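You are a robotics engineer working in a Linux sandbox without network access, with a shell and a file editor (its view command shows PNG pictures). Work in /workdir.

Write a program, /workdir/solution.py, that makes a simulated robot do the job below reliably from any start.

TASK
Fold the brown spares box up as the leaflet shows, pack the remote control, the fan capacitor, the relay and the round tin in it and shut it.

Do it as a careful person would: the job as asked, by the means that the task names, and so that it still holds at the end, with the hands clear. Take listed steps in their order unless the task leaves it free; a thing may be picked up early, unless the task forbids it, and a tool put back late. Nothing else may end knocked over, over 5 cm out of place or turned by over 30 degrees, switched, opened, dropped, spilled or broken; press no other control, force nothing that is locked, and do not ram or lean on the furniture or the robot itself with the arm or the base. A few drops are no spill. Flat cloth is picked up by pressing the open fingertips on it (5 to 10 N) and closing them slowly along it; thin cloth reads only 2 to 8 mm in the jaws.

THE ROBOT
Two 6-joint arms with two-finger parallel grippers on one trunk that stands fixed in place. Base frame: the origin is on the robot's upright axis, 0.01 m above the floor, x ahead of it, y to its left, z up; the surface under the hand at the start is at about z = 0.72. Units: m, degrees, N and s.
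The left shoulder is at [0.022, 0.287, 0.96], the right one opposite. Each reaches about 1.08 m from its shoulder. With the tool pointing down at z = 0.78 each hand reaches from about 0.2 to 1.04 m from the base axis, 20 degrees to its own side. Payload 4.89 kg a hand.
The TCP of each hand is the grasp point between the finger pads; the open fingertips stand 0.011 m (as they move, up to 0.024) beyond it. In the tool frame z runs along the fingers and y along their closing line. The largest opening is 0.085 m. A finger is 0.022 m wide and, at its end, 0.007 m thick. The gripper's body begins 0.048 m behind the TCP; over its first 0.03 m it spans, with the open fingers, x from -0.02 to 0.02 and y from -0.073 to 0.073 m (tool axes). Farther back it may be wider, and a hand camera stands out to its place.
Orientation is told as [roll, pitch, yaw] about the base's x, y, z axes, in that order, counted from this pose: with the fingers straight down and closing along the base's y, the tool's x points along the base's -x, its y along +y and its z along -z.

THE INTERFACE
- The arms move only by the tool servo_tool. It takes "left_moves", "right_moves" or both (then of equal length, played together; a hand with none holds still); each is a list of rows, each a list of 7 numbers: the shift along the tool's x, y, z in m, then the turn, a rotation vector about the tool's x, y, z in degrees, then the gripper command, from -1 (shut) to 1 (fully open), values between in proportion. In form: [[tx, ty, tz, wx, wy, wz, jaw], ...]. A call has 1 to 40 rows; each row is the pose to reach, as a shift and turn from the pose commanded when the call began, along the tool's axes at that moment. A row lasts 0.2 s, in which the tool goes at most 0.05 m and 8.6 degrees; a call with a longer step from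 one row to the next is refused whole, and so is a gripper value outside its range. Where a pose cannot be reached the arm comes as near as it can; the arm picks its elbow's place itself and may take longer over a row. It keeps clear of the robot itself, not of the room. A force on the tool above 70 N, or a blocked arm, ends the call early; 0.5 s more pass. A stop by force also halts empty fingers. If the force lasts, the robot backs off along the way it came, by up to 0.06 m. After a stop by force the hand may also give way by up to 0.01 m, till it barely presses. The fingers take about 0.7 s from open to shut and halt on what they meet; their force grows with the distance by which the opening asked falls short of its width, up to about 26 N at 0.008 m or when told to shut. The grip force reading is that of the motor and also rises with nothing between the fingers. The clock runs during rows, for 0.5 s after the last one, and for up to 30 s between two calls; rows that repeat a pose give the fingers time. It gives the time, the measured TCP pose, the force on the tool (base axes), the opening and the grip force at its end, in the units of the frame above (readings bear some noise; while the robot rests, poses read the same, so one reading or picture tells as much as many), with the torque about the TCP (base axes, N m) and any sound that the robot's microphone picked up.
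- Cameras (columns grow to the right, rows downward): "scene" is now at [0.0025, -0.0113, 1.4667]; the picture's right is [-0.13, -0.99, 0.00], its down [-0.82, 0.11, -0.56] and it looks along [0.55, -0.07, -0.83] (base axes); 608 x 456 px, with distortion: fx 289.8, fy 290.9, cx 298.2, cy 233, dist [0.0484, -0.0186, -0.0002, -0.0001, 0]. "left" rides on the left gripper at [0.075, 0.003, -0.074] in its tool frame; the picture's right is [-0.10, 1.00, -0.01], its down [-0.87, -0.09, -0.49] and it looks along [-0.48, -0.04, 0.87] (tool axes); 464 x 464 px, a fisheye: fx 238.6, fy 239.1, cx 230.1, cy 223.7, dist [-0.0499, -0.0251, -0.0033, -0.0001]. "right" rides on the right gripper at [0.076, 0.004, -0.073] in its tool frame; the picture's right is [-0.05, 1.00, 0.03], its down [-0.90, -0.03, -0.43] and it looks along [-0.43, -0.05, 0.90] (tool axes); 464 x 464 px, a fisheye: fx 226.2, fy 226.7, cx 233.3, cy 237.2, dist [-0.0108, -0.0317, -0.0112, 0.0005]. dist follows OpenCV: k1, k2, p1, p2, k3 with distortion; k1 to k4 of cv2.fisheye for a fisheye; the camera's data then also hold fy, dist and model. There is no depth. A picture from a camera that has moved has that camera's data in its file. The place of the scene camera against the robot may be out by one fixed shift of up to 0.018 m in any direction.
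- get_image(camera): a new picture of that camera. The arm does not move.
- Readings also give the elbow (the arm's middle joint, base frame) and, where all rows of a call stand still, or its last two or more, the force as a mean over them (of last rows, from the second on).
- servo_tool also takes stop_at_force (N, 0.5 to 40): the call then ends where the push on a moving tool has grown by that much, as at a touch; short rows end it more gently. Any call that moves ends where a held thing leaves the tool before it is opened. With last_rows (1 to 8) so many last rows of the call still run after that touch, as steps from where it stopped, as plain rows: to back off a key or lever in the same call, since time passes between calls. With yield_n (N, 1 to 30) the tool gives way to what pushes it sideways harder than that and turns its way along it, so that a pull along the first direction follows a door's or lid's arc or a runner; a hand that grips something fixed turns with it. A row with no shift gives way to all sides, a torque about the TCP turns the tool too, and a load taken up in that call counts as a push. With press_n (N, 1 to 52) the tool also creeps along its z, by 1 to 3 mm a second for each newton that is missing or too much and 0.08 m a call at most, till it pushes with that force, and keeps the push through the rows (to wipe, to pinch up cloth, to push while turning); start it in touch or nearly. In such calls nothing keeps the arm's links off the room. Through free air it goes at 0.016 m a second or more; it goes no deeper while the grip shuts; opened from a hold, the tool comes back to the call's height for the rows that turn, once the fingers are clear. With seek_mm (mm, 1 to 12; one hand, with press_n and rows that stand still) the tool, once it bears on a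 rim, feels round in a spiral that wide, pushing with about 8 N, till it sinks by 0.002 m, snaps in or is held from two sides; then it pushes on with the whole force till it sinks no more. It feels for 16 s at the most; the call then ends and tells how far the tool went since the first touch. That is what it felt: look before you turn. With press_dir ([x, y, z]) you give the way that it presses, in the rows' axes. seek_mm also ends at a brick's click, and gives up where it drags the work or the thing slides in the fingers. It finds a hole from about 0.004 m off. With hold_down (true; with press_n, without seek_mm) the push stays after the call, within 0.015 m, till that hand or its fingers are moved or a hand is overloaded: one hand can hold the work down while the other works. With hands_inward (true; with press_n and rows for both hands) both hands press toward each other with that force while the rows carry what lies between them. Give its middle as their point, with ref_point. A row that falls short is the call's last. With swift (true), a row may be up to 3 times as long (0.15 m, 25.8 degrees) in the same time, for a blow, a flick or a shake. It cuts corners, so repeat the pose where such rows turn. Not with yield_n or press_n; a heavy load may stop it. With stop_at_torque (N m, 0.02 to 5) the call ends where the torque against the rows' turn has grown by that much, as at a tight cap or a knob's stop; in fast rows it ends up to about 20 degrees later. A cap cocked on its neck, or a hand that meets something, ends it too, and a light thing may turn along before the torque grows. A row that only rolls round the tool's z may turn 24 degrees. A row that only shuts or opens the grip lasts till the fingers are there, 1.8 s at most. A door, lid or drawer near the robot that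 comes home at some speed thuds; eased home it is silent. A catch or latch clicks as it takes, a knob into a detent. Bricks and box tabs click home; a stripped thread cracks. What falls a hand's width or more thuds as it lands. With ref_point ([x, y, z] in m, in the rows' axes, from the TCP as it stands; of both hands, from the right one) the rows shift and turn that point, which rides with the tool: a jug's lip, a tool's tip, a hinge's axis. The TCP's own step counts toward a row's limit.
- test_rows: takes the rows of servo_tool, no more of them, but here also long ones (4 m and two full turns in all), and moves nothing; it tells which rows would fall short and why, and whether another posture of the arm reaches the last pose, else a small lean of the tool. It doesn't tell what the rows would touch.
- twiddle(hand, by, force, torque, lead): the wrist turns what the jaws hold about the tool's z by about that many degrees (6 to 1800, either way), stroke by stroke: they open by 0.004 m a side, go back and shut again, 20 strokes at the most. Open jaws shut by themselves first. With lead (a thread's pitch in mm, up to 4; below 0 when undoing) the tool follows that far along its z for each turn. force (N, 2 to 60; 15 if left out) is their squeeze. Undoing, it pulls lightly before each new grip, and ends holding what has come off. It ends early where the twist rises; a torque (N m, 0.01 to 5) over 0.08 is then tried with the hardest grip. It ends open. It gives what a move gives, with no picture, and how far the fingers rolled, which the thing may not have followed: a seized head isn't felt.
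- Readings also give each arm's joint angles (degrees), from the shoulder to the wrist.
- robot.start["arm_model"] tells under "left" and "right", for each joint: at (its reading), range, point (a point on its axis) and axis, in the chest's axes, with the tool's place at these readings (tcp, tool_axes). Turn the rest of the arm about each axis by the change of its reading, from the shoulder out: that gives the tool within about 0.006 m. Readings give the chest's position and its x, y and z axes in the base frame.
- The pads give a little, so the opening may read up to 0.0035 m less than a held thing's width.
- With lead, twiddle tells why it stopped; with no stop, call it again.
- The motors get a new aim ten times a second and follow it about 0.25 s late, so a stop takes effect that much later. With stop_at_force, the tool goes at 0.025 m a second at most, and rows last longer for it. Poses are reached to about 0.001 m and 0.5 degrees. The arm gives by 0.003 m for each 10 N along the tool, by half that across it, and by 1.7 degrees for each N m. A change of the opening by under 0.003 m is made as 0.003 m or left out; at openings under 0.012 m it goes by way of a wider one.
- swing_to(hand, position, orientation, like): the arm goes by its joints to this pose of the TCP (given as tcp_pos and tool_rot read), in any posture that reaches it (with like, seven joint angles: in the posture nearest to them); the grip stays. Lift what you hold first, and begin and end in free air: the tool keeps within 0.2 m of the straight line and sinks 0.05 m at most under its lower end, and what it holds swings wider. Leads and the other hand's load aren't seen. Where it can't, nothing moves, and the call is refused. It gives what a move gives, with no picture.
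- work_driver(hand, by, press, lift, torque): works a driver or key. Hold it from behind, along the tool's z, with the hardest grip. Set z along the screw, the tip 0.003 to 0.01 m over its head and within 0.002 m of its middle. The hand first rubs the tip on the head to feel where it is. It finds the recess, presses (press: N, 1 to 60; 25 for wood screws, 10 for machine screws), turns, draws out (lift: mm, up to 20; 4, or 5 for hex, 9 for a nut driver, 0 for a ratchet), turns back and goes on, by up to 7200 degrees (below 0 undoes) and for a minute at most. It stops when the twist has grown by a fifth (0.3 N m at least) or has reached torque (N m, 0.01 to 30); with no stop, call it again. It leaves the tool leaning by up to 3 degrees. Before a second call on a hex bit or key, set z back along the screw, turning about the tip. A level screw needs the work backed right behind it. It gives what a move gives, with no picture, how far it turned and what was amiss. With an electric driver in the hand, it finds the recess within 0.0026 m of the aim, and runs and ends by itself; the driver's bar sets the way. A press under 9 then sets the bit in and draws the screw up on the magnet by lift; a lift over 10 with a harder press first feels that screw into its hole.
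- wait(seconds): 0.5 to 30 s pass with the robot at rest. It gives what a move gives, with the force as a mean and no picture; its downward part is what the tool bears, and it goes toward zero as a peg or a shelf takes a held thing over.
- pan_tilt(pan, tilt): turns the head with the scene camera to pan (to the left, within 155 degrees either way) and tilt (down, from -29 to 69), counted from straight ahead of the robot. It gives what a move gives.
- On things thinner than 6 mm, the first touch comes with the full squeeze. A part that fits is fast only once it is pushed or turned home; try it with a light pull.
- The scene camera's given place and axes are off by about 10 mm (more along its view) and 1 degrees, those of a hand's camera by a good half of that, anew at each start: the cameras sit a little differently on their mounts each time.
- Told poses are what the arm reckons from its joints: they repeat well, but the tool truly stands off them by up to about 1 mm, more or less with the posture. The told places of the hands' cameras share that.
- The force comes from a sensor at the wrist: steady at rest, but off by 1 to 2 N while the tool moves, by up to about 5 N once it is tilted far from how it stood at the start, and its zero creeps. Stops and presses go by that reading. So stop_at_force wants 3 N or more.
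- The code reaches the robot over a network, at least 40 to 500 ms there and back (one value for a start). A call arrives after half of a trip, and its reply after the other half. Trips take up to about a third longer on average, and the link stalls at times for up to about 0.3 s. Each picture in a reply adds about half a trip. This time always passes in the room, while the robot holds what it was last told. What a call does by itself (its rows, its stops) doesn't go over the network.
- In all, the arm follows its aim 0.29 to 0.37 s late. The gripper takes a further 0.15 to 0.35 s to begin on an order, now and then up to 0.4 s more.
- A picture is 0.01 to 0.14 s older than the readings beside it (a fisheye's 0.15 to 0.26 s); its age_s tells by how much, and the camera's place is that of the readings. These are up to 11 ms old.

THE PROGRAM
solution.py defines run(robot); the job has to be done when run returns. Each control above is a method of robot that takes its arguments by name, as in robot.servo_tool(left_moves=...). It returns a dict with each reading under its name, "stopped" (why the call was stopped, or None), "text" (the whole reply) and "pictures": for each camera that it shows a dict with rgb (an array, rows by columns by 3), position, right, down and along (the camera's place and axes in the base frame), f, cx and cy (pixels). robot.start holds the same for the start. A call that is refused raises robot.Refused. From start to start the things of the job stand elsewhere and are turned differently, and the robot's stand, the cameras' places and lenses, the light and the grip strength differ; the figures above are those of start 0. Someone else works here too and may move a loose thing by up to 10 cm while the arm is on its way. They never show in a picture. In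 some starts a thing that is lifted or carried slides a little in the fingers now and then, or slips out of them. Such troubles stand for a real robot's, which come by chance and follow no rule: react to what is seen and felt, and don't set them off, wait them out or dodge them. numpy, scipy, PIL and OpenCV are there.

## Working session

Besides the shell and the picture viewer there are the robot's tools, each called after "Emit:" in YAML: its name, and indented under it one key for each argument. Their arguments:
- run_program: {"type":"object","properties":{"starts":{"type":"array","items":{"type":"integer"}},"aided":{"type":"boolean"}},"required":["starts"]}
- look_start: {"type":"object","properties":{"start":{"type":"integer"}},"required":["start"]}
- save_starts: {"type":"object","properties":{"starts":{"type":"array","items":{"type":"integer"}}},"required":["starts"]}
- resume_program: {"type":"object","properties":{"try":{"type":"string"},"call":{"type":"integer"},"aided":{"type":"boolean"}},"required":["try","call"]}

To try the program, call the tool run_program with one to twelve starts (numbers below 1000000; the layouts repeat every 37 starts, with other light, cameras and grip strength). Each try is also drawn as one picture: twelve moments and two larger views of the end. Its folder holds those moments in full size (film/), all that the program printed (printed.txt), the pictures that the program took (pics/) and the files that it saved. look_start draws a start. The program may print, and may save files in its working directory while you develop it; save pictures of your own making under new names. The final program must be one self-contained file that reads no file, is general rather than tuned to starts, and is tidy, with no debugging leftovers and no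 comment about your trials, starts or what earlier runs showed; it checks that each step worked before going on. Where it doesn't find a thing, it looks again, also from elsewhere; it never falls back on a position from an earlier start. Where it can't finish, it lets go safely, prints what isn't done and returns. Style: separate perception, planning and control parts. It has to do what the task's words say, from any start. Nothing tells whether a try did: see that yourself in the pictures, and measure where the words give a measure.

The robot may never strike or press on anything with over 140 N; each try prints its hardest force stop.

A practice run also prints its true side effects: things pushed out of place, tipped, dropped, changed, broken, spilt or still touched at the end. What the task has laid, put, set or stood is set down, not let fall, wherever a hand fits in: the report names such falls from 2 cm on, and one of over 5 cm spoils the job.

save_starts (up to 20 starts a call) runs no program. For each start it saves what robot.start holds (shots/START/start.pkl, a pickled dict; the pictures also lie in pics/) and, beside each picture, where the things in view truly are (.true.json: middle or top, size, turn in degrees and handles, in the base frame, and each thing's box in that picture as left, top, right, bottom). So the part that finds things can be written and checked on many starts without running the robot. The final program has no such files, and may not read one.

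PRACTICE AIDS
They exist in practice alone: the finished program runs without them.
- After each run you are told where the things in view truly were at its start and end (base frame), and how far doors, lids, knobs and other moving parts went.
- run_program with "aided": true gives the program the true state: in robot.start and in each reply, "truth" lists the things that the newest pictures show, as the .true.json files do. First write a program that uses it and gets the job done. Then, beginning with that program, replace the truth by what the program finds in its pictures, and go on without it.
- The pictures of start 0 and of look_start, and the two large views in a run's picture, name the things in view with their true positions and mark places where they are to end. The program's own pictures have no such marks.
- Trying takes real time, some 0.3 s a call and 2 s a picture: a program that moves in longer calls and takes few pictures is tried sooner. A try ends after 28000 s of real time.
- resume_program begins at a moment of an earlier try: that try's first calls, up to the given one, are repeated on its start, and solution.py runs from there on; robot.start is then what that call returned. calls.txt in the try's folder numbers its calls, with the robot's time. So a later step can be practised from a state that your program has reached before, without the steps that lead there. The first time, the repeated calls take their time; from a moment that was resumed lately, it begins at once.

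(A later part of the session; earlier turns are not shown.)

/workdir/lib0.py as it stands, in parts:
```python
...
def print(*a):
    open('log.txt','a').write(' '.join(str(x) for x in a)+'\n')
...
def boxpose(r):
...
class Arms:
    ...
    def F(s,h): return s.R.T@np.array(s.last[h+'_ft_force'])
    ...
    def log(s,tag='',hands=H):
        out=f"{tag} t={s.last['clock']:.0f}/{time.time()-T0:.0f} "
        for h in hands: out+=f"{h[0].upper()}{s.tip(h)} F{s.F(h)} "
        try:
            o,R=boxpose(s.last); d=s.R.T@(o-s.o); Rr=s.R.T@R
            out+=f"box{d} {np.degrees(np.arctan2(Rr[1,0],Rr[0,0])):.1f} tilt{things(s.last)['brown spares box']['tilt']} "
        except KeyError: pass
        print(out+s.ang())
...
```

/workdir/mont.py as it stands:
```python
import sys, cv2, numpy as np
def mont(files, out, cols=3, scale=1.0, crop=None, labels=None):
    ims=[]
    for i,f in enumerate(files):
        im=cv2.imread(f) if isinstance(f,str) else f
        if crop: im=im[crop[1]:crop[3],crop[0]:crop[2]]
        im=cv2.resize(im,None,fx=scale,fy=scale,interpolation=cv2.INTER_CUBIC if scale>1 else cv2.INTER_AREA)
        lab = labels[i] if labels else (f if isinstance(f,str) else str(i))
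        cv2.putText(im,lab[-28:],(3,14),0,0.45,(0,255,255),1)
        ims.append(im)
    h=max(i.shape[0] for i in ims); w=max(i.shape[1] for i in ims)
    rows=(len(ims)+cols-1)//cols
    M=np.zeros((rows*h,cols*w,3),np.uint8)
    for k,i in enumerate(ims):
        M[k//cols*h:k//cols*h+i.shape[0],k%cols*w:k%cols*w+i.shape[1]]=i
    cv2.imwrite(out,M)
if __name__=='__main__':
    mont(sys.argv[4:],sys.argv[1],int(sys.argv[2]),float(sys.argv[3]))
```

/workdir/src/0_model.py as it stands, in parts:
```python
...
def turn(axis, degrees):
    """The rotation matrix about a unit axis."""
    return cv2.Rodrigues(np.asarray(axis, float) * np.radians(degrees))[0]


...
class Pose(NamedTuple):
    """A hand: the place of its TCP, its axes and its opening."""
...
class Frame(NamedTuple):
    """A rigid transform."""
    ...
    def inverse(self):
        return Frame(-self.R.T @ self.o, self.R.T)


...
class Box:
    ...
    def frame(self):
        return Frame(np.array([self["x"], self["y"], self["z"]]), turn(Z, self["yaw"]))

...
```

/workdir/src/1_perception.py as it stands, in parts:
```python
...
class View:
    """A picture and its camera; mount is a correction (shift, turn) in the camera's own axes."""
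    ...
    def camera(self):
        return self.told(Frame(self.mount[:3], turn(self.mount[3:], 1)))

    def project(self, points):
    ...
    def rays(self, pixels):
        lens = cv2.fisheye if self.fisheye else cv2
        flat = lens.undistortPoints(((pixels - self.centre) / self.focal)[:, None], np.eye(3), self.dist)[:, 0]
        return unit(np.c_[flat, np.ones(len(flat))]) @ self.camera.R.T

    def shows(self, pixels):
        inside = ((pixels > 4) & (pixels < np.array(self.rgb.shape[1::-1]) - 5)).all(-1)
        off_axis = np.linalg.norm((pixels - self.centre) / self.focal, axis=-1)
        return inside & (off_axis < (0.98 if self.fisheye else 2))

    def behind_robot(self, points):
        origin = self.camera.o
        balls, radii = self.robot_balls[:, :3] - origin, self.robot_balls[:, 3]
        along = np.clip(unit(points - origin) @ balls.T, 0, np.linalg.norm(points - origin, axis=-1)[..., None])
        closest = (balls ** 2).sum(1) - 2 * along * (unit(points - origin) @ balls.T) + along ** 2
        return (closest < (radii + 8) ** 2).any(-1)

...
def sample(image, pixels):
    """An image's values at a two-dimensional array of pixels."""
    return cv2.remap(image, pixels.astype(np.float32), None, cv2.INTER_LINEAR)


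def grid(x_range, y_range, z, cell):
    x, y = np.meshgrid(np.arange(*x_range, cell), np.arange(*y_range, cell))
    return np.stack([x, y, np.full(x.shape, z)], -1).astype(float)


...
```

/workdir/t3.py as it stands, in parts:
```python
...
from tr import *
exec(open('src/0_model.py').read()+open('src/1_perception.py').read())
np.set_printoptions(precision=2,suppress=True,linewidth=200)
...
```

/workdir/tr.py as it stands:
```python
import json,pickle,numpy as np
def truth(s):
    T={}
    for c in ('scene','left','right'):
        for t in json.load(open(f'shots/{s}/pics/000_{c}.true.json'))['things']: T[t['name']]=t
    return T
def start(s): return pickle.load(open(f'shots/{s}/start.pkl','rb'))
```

View /workdir/v/m.png

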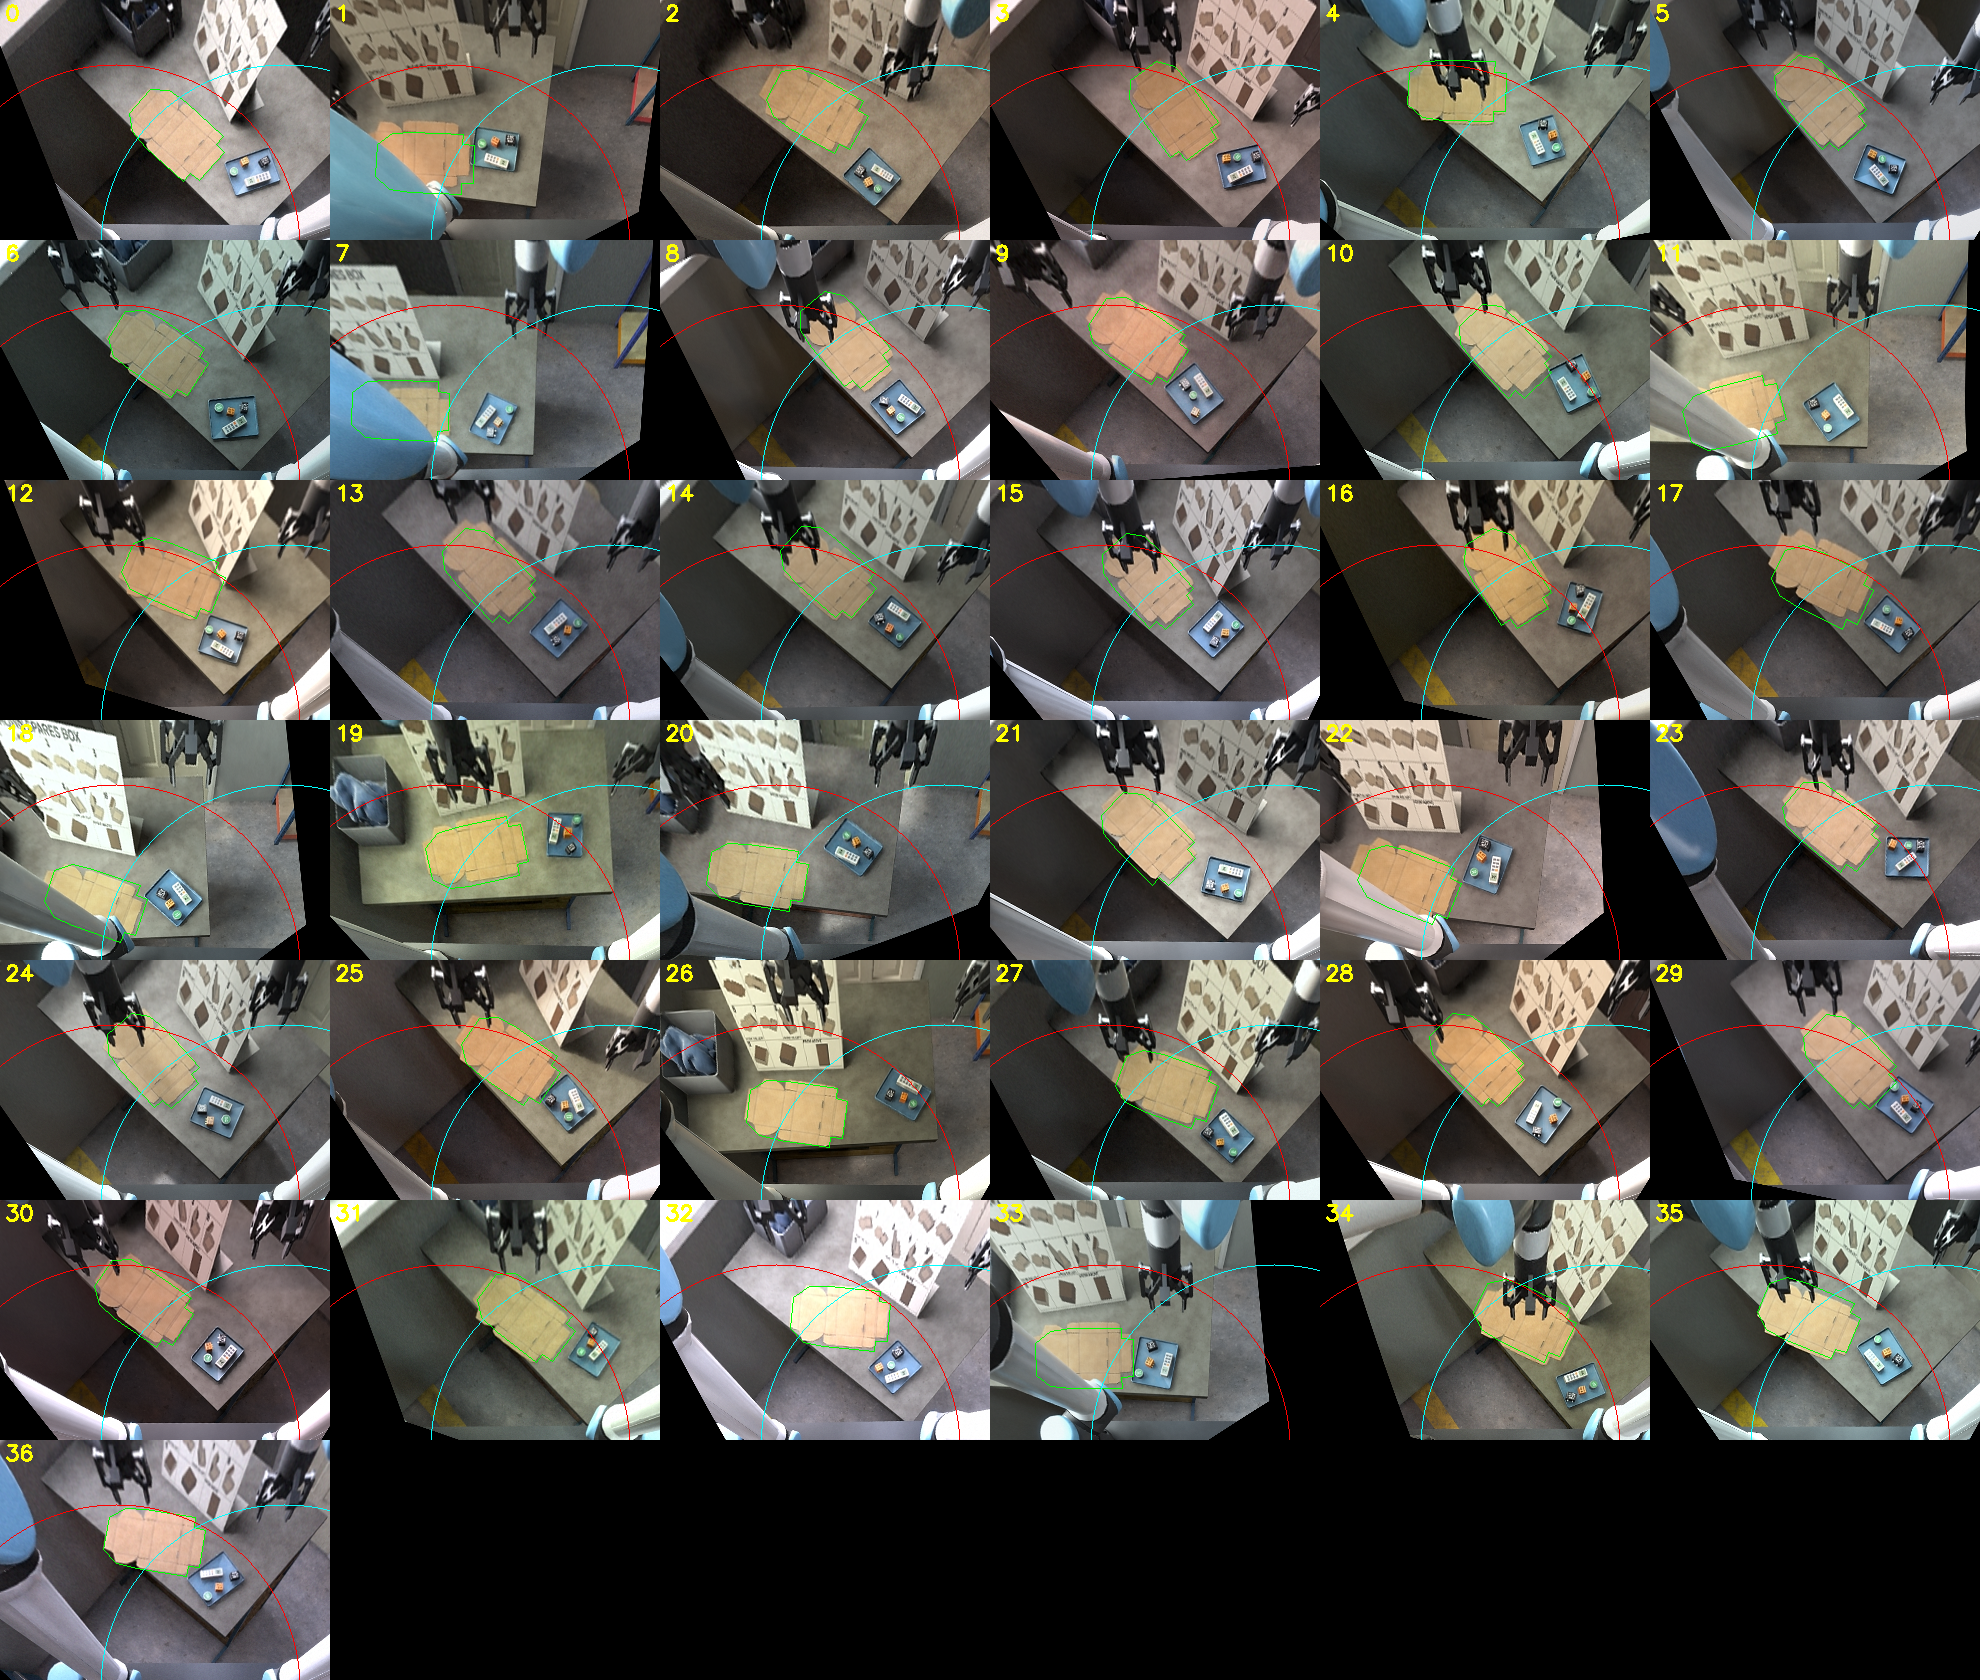

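```bash
cd /workdir && python3 -c "
from tr import *
T=truth(6)
for k,v in T.items():
    if 'brown spares box ' not in k or 'flap' in k: print(v)
r=start(6); print(r.keys()); print(r['text'][:1500])
"; ls runs/047_start6 runs/047_start6/pics; cat runs/047_start6/calls.txt | tail -5 | cut -c1-200
```

```text
{'name': 'brown spares box', 'centre': [0.706, 0.164, 0.724], 'size': [0.193, 0.143, 0.003], 'yaw': -34.0, 'tilt': 0, 'foot_top_z': [0.723, 0.726], 'box': [409, 171, 463, 284]}
{'name': 'remote control', 'centre': [0.39, -0.173, 0.736], 'size': [0.04, 0.121, 0.018], 'yaw': -148.0, 'tilt': 0, 'foot_top_z': [0.727, 0.744], 'box': [275, 8, 373, 74]}
{'name': 'fan capacitor', 'centre': [0.477, -0.215, 0.737], 'size': [0.045, 0.04, 0.02], 'yaw': -2.0, 'tilt': 0, 'foot_top_z': [0.727, 0.747], 'box': [279, 61, 317, 99]}
{'name': 'relay', 'centre': [0.457, -0.154, 0.737], 'size': [0.033, 0.036, 0.021], 'yaw': -102.0, 'tilt': 0, 'foot_top_z': [0.727, 0.748], 'box': [320, 57, 360, 92]}
{'name': 'round tin', 'centre': [0.471, -0.098, 0.736], 'size': [0.043, 0.043, 0.019], 'yaw': -61.0, 'tilt': 0, 'foot_top_z': [0.727, 0.746], 'box': [353, 74, 390, 111]}
{'name': 'blue picking tray', 'centre': [0.433, -0.169, 0.729], 'size': [0.192, 0.228, 0.013], 'yaw': -174.0, 'tilt': 0, 'foot_top_z': [0.723, 0.735], 'box': [236, 4, 419, 146]}
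{'name': 'brown spares box lid flap', 'centre': [0.862, 0.396, 0.724], 'handles': [[0.87, 0.408, 0.724]], 'moves': 'turns', 'axis': [0.83, -0.56, 0.0], 'pivot': [0.85, 0.378, 0.724], 'now': 0.0, 'shut_open': [90.0, 0.0], 'box': [447, 251, 474, 300]}
dict_keys(['stopped', 'text', 'clock', 'left_tcp_pos', 'left_tool_rot', 'left_ft_force', 'left_torque', 'left_grip_width', 'left_finger_force', 'left_joint angles', 'left_elbow', 'right_tcp_pos', 'right_tool_rot', 'right_ft_force', 'right_torque', 'right_grip_width', 'right_finger_force', 'right_joint angles', 'right_elbow', 'chest position', 'chest axes', 'head pan, tilt', 'pictures', 'arm_model'])
clock: 0.0
left_tcp_pos: [0.633, 0.3024, 0.9907]
left_tool_rot: [0.1, 0.0, 0.0]
left_ft_force: [0.0, 0.0, 0.0]
left_torque: [0.0, 0.0, 0.0]
left_grip_width: 0.0851
left_finger_force: 0.0
left_joint angles: [-1.6, 14.1, 0.0, 96.8, 110.8, 90.1, -1.6]
left_elbow: [0.1629, 0.416, 1.3722]
right_tcp_pos: [0.6407, -0.2994, 0.981]
right_tool_rot: [0.0, 0.0, 0.0]
right_ft_force: [0.0, 0.0, 0.0]
right_torque: [0.0, 0.0, 0.0]
right_grip_width: 0.0851
right_finger_force: 0.0
right_joint angles: [-1.3, 15.6, 0.0, 96.3, 111.8, 90.0, -1.3]
right_elbow: [0.174, -0.4161, 1.3689]
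chest position: [-0.0001, 0.0, 0.96]
chest axes: [[1.0, 0.0002, 0.0], [-0.0002, 1.0, 0.0], [0.0, 0.0, 1.0]]
head pan, tilt: [-3.1, 54.9]
runs/047_start6:
calls.txt
film
film.png
log.txt
pics
printed.txt
solution.py

runs/047_start6/pics:
275_right.json
275_right.png
279_right.json
279_right.png
286_right.json
286_right.png
218 532.4 s servo_tool
219 535.5 s servo_tool
220 538.4 s servo_tool
221 542.0 s wait
222 542.1 s get_image
```

```bash
cd /workdir && ls runs/021_start6/pics runs/025_start6/pics runs/033_start6/pics runs/038_start6/pics runs/043_start6/pics runs/047_start6/pics | grep png | tr '\n' ' '; python3 mont.py v/a.png 4 0.9 runs/021_start6/pics/*right.png runs/025_start6/pics/*left.png runs/033_start6/pics/*.png runs/036_start6/pics/*.png $(ls runs/043_start6/pics/*.png | tail -2) $(ls runs/047_start6/pics/*.png | tail -1)
```

```text
073_right.png 090_right.png 094_right.png 110_right.png 115_right.png 116_left.png 153_right.png 173_left.png 217_left.png 227_left.png 233_left.png 243_left.png 244_scene.png 275_right.png 279_right.png 286_right.png 
```

View /workdir/v/a.png

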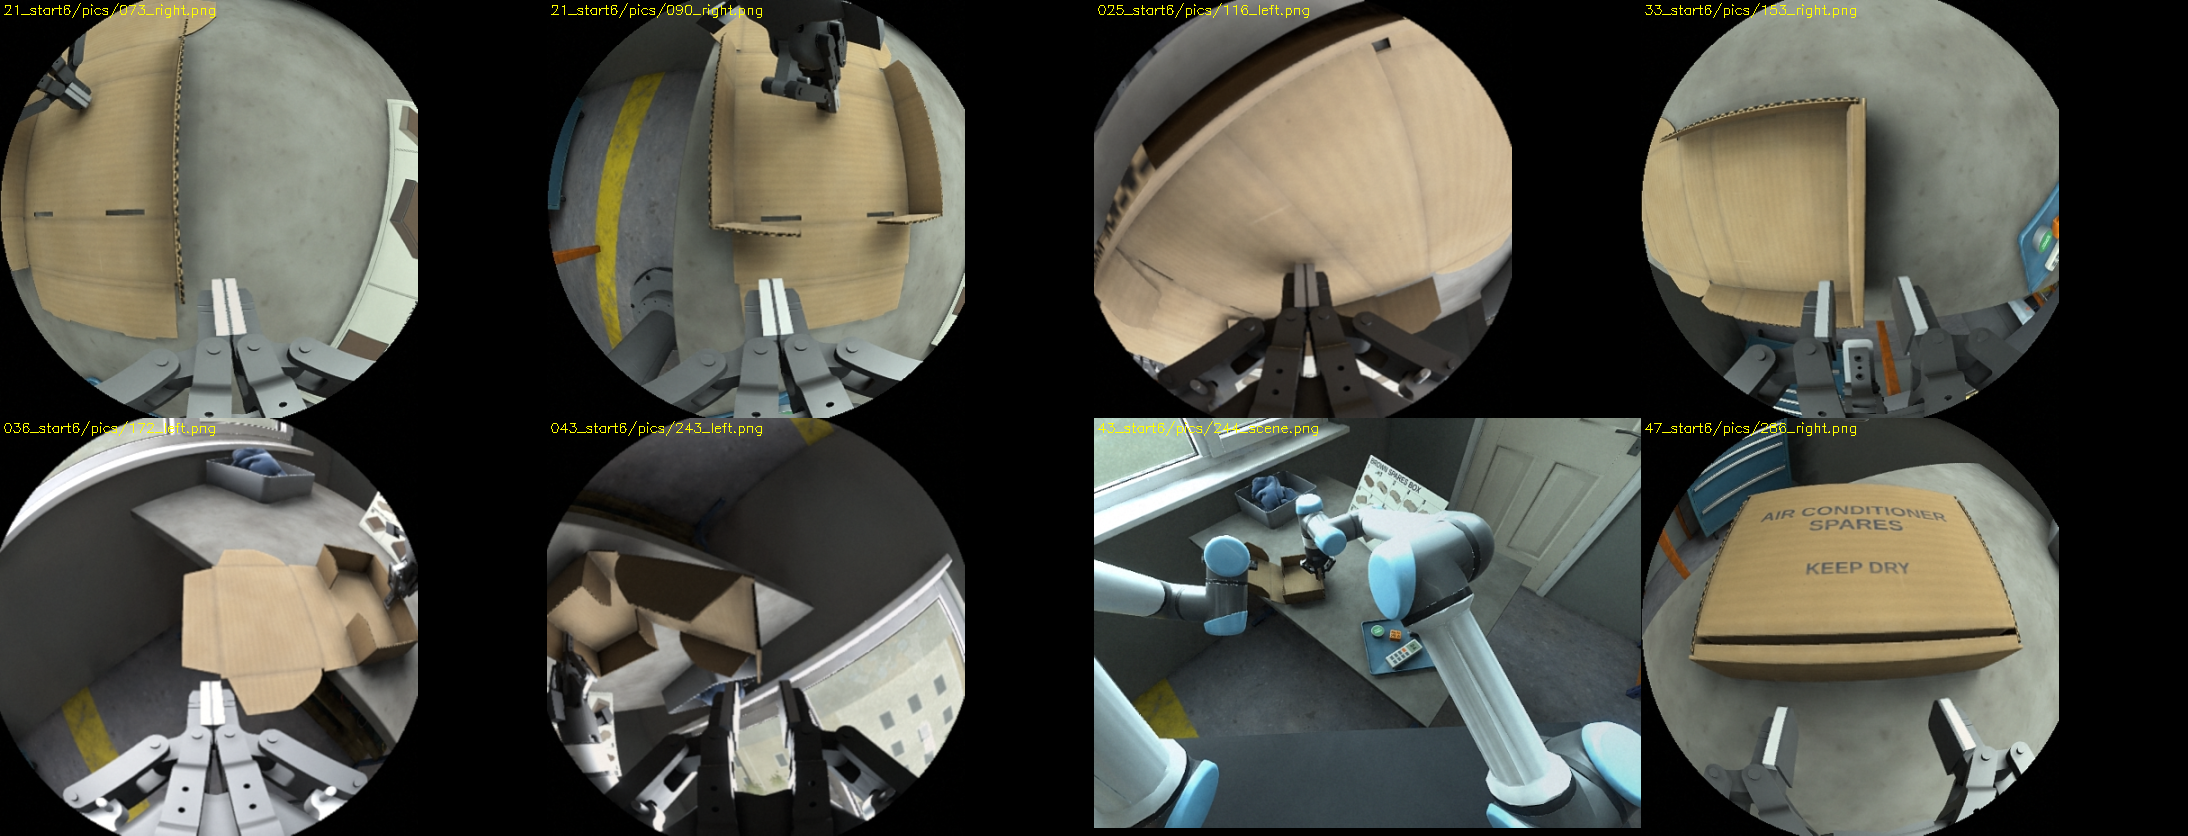

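```bash
cd /workdir && cat > t4.py <<'E'
import os,time,lib0,sys
from tr import *
exec(open('src/0_model.py').read()+open('src/1_perception.py').read())
ims=[]
for s in (12,15,25,29,36,34,20,27,0,4,19,26):
    T=truth(s); o,R=lib0.boxpose({'truth':list(T.values())}); r=start(s); F=Frame(o,R)
    v=View(r['pictures']['scene'],np.zeros((1,4)))
    P=grid((-250,550),(-650,550),0,2.5).transpose(1,0,2)[::-1,::-1]
    im=sample(v.rgb,v.project(F(P)))[...,::-1].clip(0,255).astype(np.uint8).copy()
    f=lambda x,y:(int((550-y)/2.5),int((550-x)/2.5))
    for x in (175,300): cv2.line(im,f(x,-650),f(x,550),(0,255,0))
    for y in (-300,-200,0,350): cv2.line(im,f(-250,y),f(550,y),(0,255,0))
    cv2.putText(im,str(s),(5,20),0,0.7,(0,255,255),2); ims.append(im)
cv2.imwrite('v/a.png',np.vstack([np.hstack(ims[i:i+4]) for i in range(0,12,4)]))
for s in range(37):
    T=truth(s); o,R=lib0.boxpose({'truth':list(T.values())}); F=Frame(o,R).inverse()
    P=np.array([F(np.array(T[n]['centre'])*1000) for n in ('remote control','fan capacitor','relay','round tin') if n in T]); print(s,P[P[:,0].argmax(),:2].round(),end='; ')
E
python3 t4.py
```

```text
0 [ 185. -365.]; 1 [  67. -375.]; 2 [-127. -395.]; 3 [ 174. -359.]; 4 [-155. -373.]; 5 [  25. -447.]; 6 [  21. -443.]; 7 [  32. -485.]; 8 [  39. -376.]; 9 [ -29. -354.]; 10 [ 164. -345.]; 11 [ -77. -338.]; 12 [-149. -374.]; 13 [ 118. -434.]; 14 [  86. -347.]; 15 [ 149. -422.]; 16 [ 244. -217.]; 17 [ -28. -305.]; 18 [ 190. -353.]; 19 [  33. -441.]; 20 [ 239. -348.]; 21 [ 136. -365.]; 22 [ 273. -250.]; 23 [ 176. -374.]; 24 [  93. -356.]; 25 [  12. -356.]; 26 [ 201. -469.]; 27 [ -93. -308.]; 28 [ 111. -386.]; 29 [  62. -354.]; 30 [  43. -377.]; 31 [ 146. -277.]; 32 [-165. -244.]; 33 [  28. -283.]; 34 [-135. -283.]; 35 [  31. -308.]; 36 [-121. -360.];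 
```

View /workdir/v/a.png

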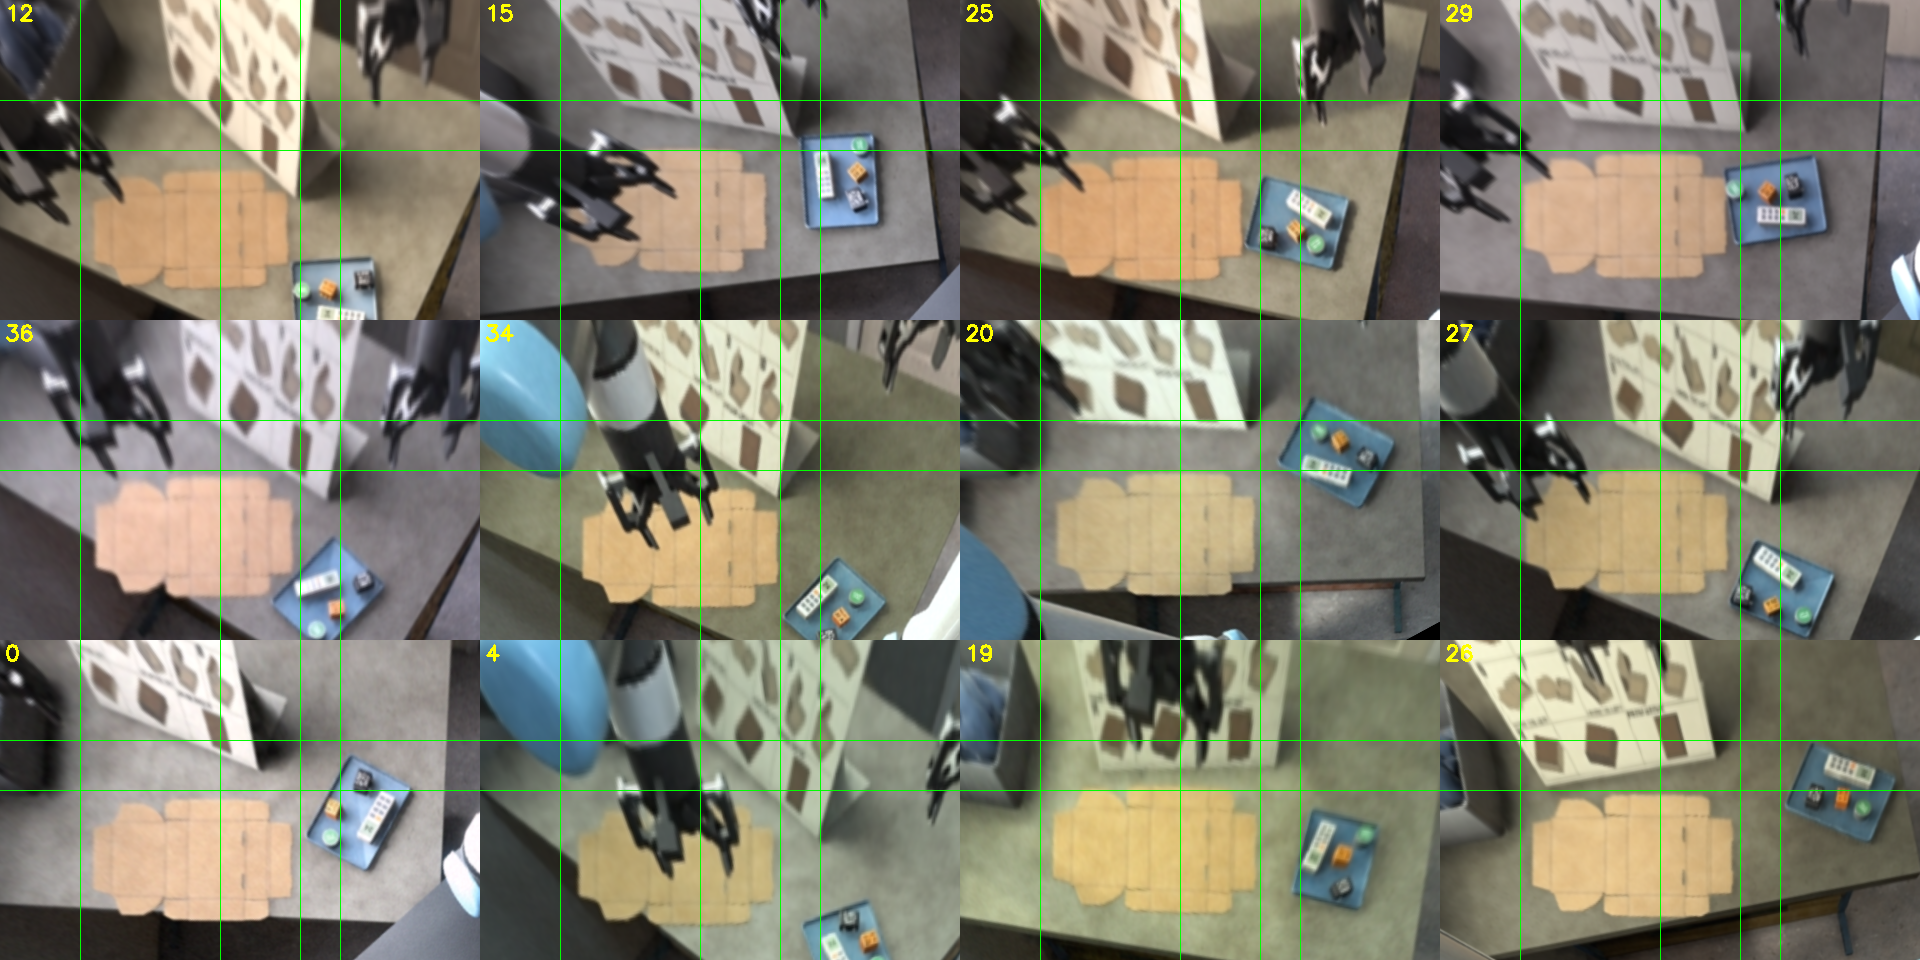

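```bash
cd /workdir && python3 mont.py v/a.png 4 0.8 $(for s in 0 12 32 7; do echo shots/$s/pics/000_left.png; done) $(for s in 0 12 32 7; do echo shots/$s/pics/000_scene.png; done)
```

```text
(no output)
```

View /workdir/v/a.png

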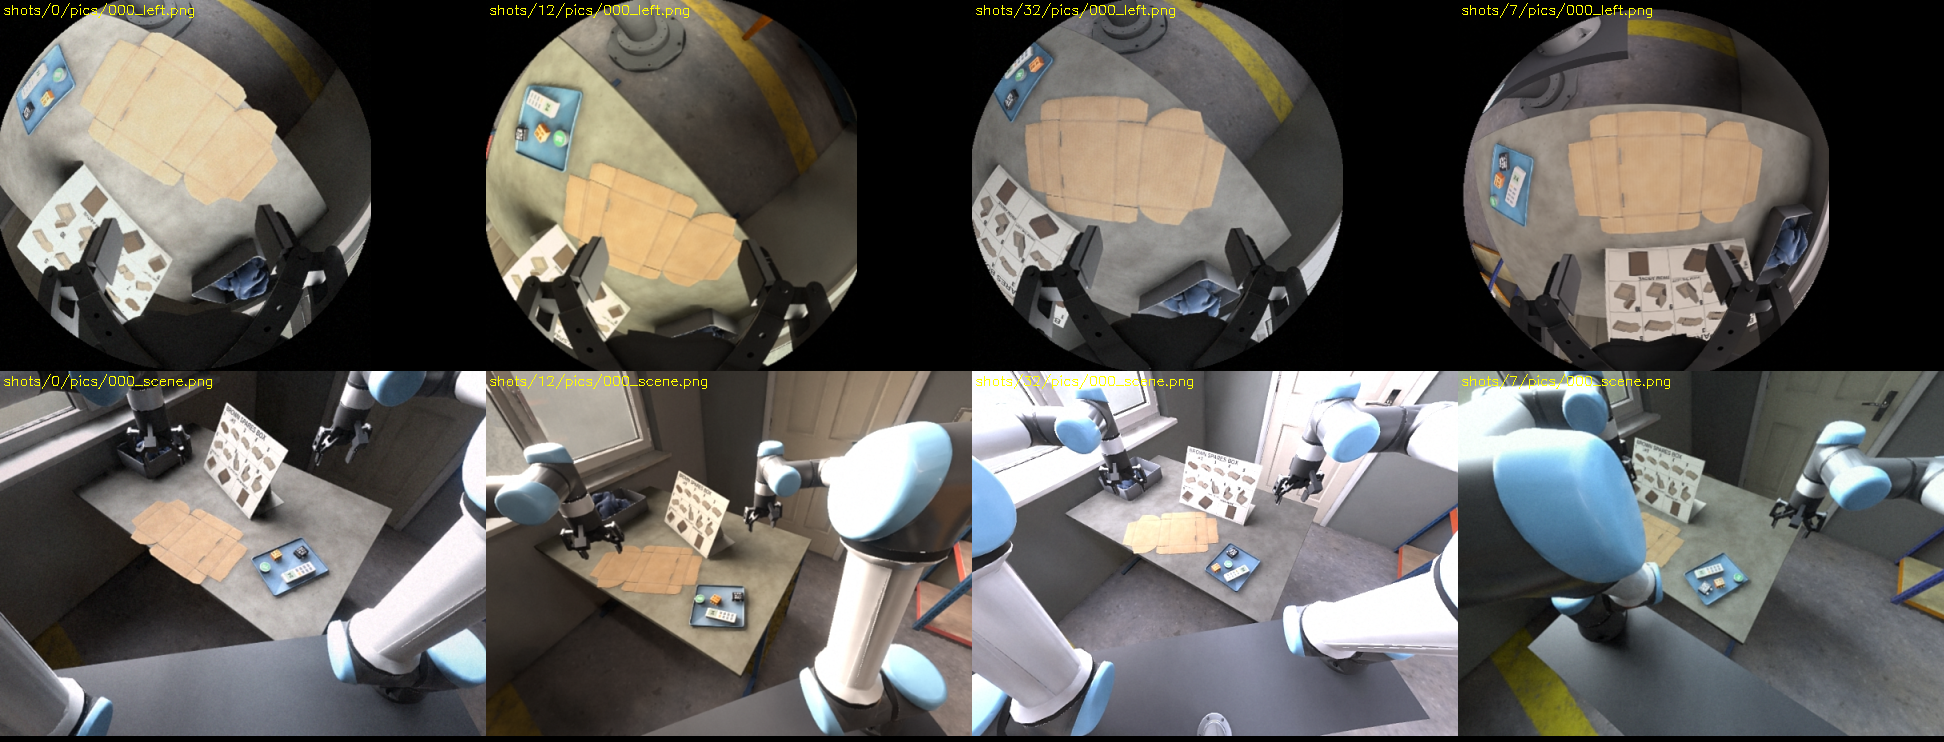

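```bash
cd /workdir && cat > dev.py <<'E'
import os,time,lib0,sys,glob,pickle
from tr import *
exec(''.join(open(f).read() for f in sorted(glob.glob('src/*.py'))))
np.set_printoptions(precision=2,suppress=True,linewidth=200)
def rpose(r,h): return Pose(np.array(r[h+'_tcp_pos'])*1000,Rotation.from_euler('xyz',r[h+'_tool_rot'],degrees=True).as_matrix()@DOWN,min(85,r[h+'_grip_width']*1000))
def rballs(r):
    return np.vstack([np.vstack([a.pads,a.body]) for a in [Arm(h,rpose(r,h)) for h in HANDS]])
def tbox(s):
    o,R=lib0.boxpose({'truth':list(truth(s).values())}); return Box(x=o[0],y=o[1],z=o[2],yaw=np.degrees(np.arctan2(R[1,0],R[0,0])))
def montage(ims,cols,scale=1,out='v/a.png'):
    h=max(i.shape[0] for i in ims); w=max(i.shape[1] for i in ims)
    ims=[cv2.copyMakeBorder(i,0,h-i.shape[0],0,w-i.shape[1],0) for i in ims]; ims+=[ims[0]*0]*(-len(ims)%cols)
    cv2.imwrite(out,cv2.resize(np.vstack([np.hstack(ims[i:i+cols]) for i in range(0,len(ims),cols)]),None,fx=scale,fy=scale,interpolation=cv2.INTER_AREA))
def bgr(v): return np.ascontiguousarray(np.asarray(v.picture['rgb'])[...,::-1])
E
cat > t4.py <<'E'
from dev import *
from scipy.optimize import minimize
def rim(W,H,L,m):
    t=(np.arange(10)+.5)/10
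    uv=np.vstack([np.c_[(t-.5)*W,0*t+m],np.c_[(t-.5)*W,0*t+H-m],np.c_[0*t-W/2+m,t*H],np.c_[0*t+W/2-m,t*H]])
    return np.c_[uv[:,1]*sin(L),uv[:,0],uv[:,1]*cos(L)]
def score(views,feet,yaw,W,H,L,m):
    tot=0
    for v in views:
        P=[feet[:,None]+rim(W,H,L,k)@turn(Z,yaw).T for k in (m,-m)]; px=[v.project(p) for p in P]
        a,b=[np.log(sample(v.rgb[...,2],p)+8) for p in px]
        ok=v.shows(px[0])&v.shows(px[1])&(sample(v.hid,px[1]/8)+sample(v.hid,px[0]/8)==0)
        tot=tot+(np.clip(a-b,-.25,.25)*ok).sum(1)
    return tot
ims=[]
for s in range(0,37,2):
    r=start(s); b=tbox(s); views=[View(r['pictures'][c],rballs(r),np.zeros(6)) for c in ('left','scene')]
    fit(b,views,dict(x=.1),[v.mount for v in views],(20,12,6,3))
    for v in views:
        g=grid((0,v.rgb.shape[1]),(0,v.rgb.shape[0]),0,8)[...,:2]; v.hid=v.behind_robot(v.camera.o+1000*v.rays(g.reshape(-1,2))).reshape(g.shape[:2]).astype(np.float32)
    feet=b.frame(grid((0,600),(-300,300),0,15).reshape(-1,3))
    sc,yaw,f=max(((S.max(),y,feet[S.argmax()]) for y in np.arange(-60,60,5)+b['yaw'] for S in [score(views,feet,y,430,300,18,18)]),key=lambda t:t[0])
    p=np.array([f[0],f[1],yaw,430,300,18.]); rng=np.random.default_rng(0)
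    for m in (14,8,5):
        F=lambda p:score(views,np.array([[p[0],p[1],b['z']]]),*p[2:],m)[0]; best=F(p)
        for i in range(500):
            q=p+rng.normal(size=6)*[1,1,.2,2,1.5,.25]*m*.6*(rng.random(6)<.5); x=F(q)
            if x>=best: p,best=q,x
    print(s,round(sc,1),round(best,1),b.frame.inverse()((p[0],p[1],b['z']))[:2].round(),(p[2:]-[b['yaw'],0,0,0]).round())
    for v in views:
        im=bgr(v)
        for q in v.project((p[0],p[1],b['z'])+rim(*p[3:],0)@turn(Z,p[2]).T): cv2.circle(im,tuple(np.int32(q.round())),2,(0,0,255),-1)
        ims.append(im)
montage(ims[:12],4,.7)
E
python3 t4.py
```

```text
0 11.5 16.7 [307.  96.] [-22. 426. 302.  29.]
2 6.8 10.3 [ 250. -125.] [  4. 441. 281.  32.]
4 7.7 10.9 [ 223. -143.] [-45. 432. 307.  29.]
6 8.2 10.9 [ 307. -112.] [-23. 421. 305.  28.]
8 6.6 9.5 [284.  44.] [  7. 428. 301.  28.]
10 11.3 13.3 [264. 100.] [ -2. 427. 299.  29.]
12 9.5 13.5 [227. -52.] [-44. 429. 308.  29.]
14 11.1 13.4 [237. -42.] [ -0. 430. 306.  26.]
16 8.0 10.9 [235. 142.] [  4. 428. 312.  26.]
18 8.0 11.3 [264. 127.] [  9. 416. 313.  26.]
20 8.0 10.0 [268.  22.] [ -2. 398. 316.  20.]
22 9.3 9.9 [231.  77.] [ 21. 419. 283.  23.]
24 7.4 10.6 [257. -54.] [ -6. 430. 304.  29.]
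26 11.5 14.9 [204.  64.] [ 10. 415. 285.  26.]
28 10.0 12.2 [254. -79.] [-10. 417. 304.  28.]
30 9.3 13.1 [242.  38.] [-10. 427. 302.  29.]
32 10.9 12.0 [ 137. -146.] [-32. 430. 303.  31.]
34 6.9 8.5 [247. -15.] [-33. 420. 305.  30.]
36 10.9 13.2 [215. -97.] [-36. 429. 301.  26.]
```

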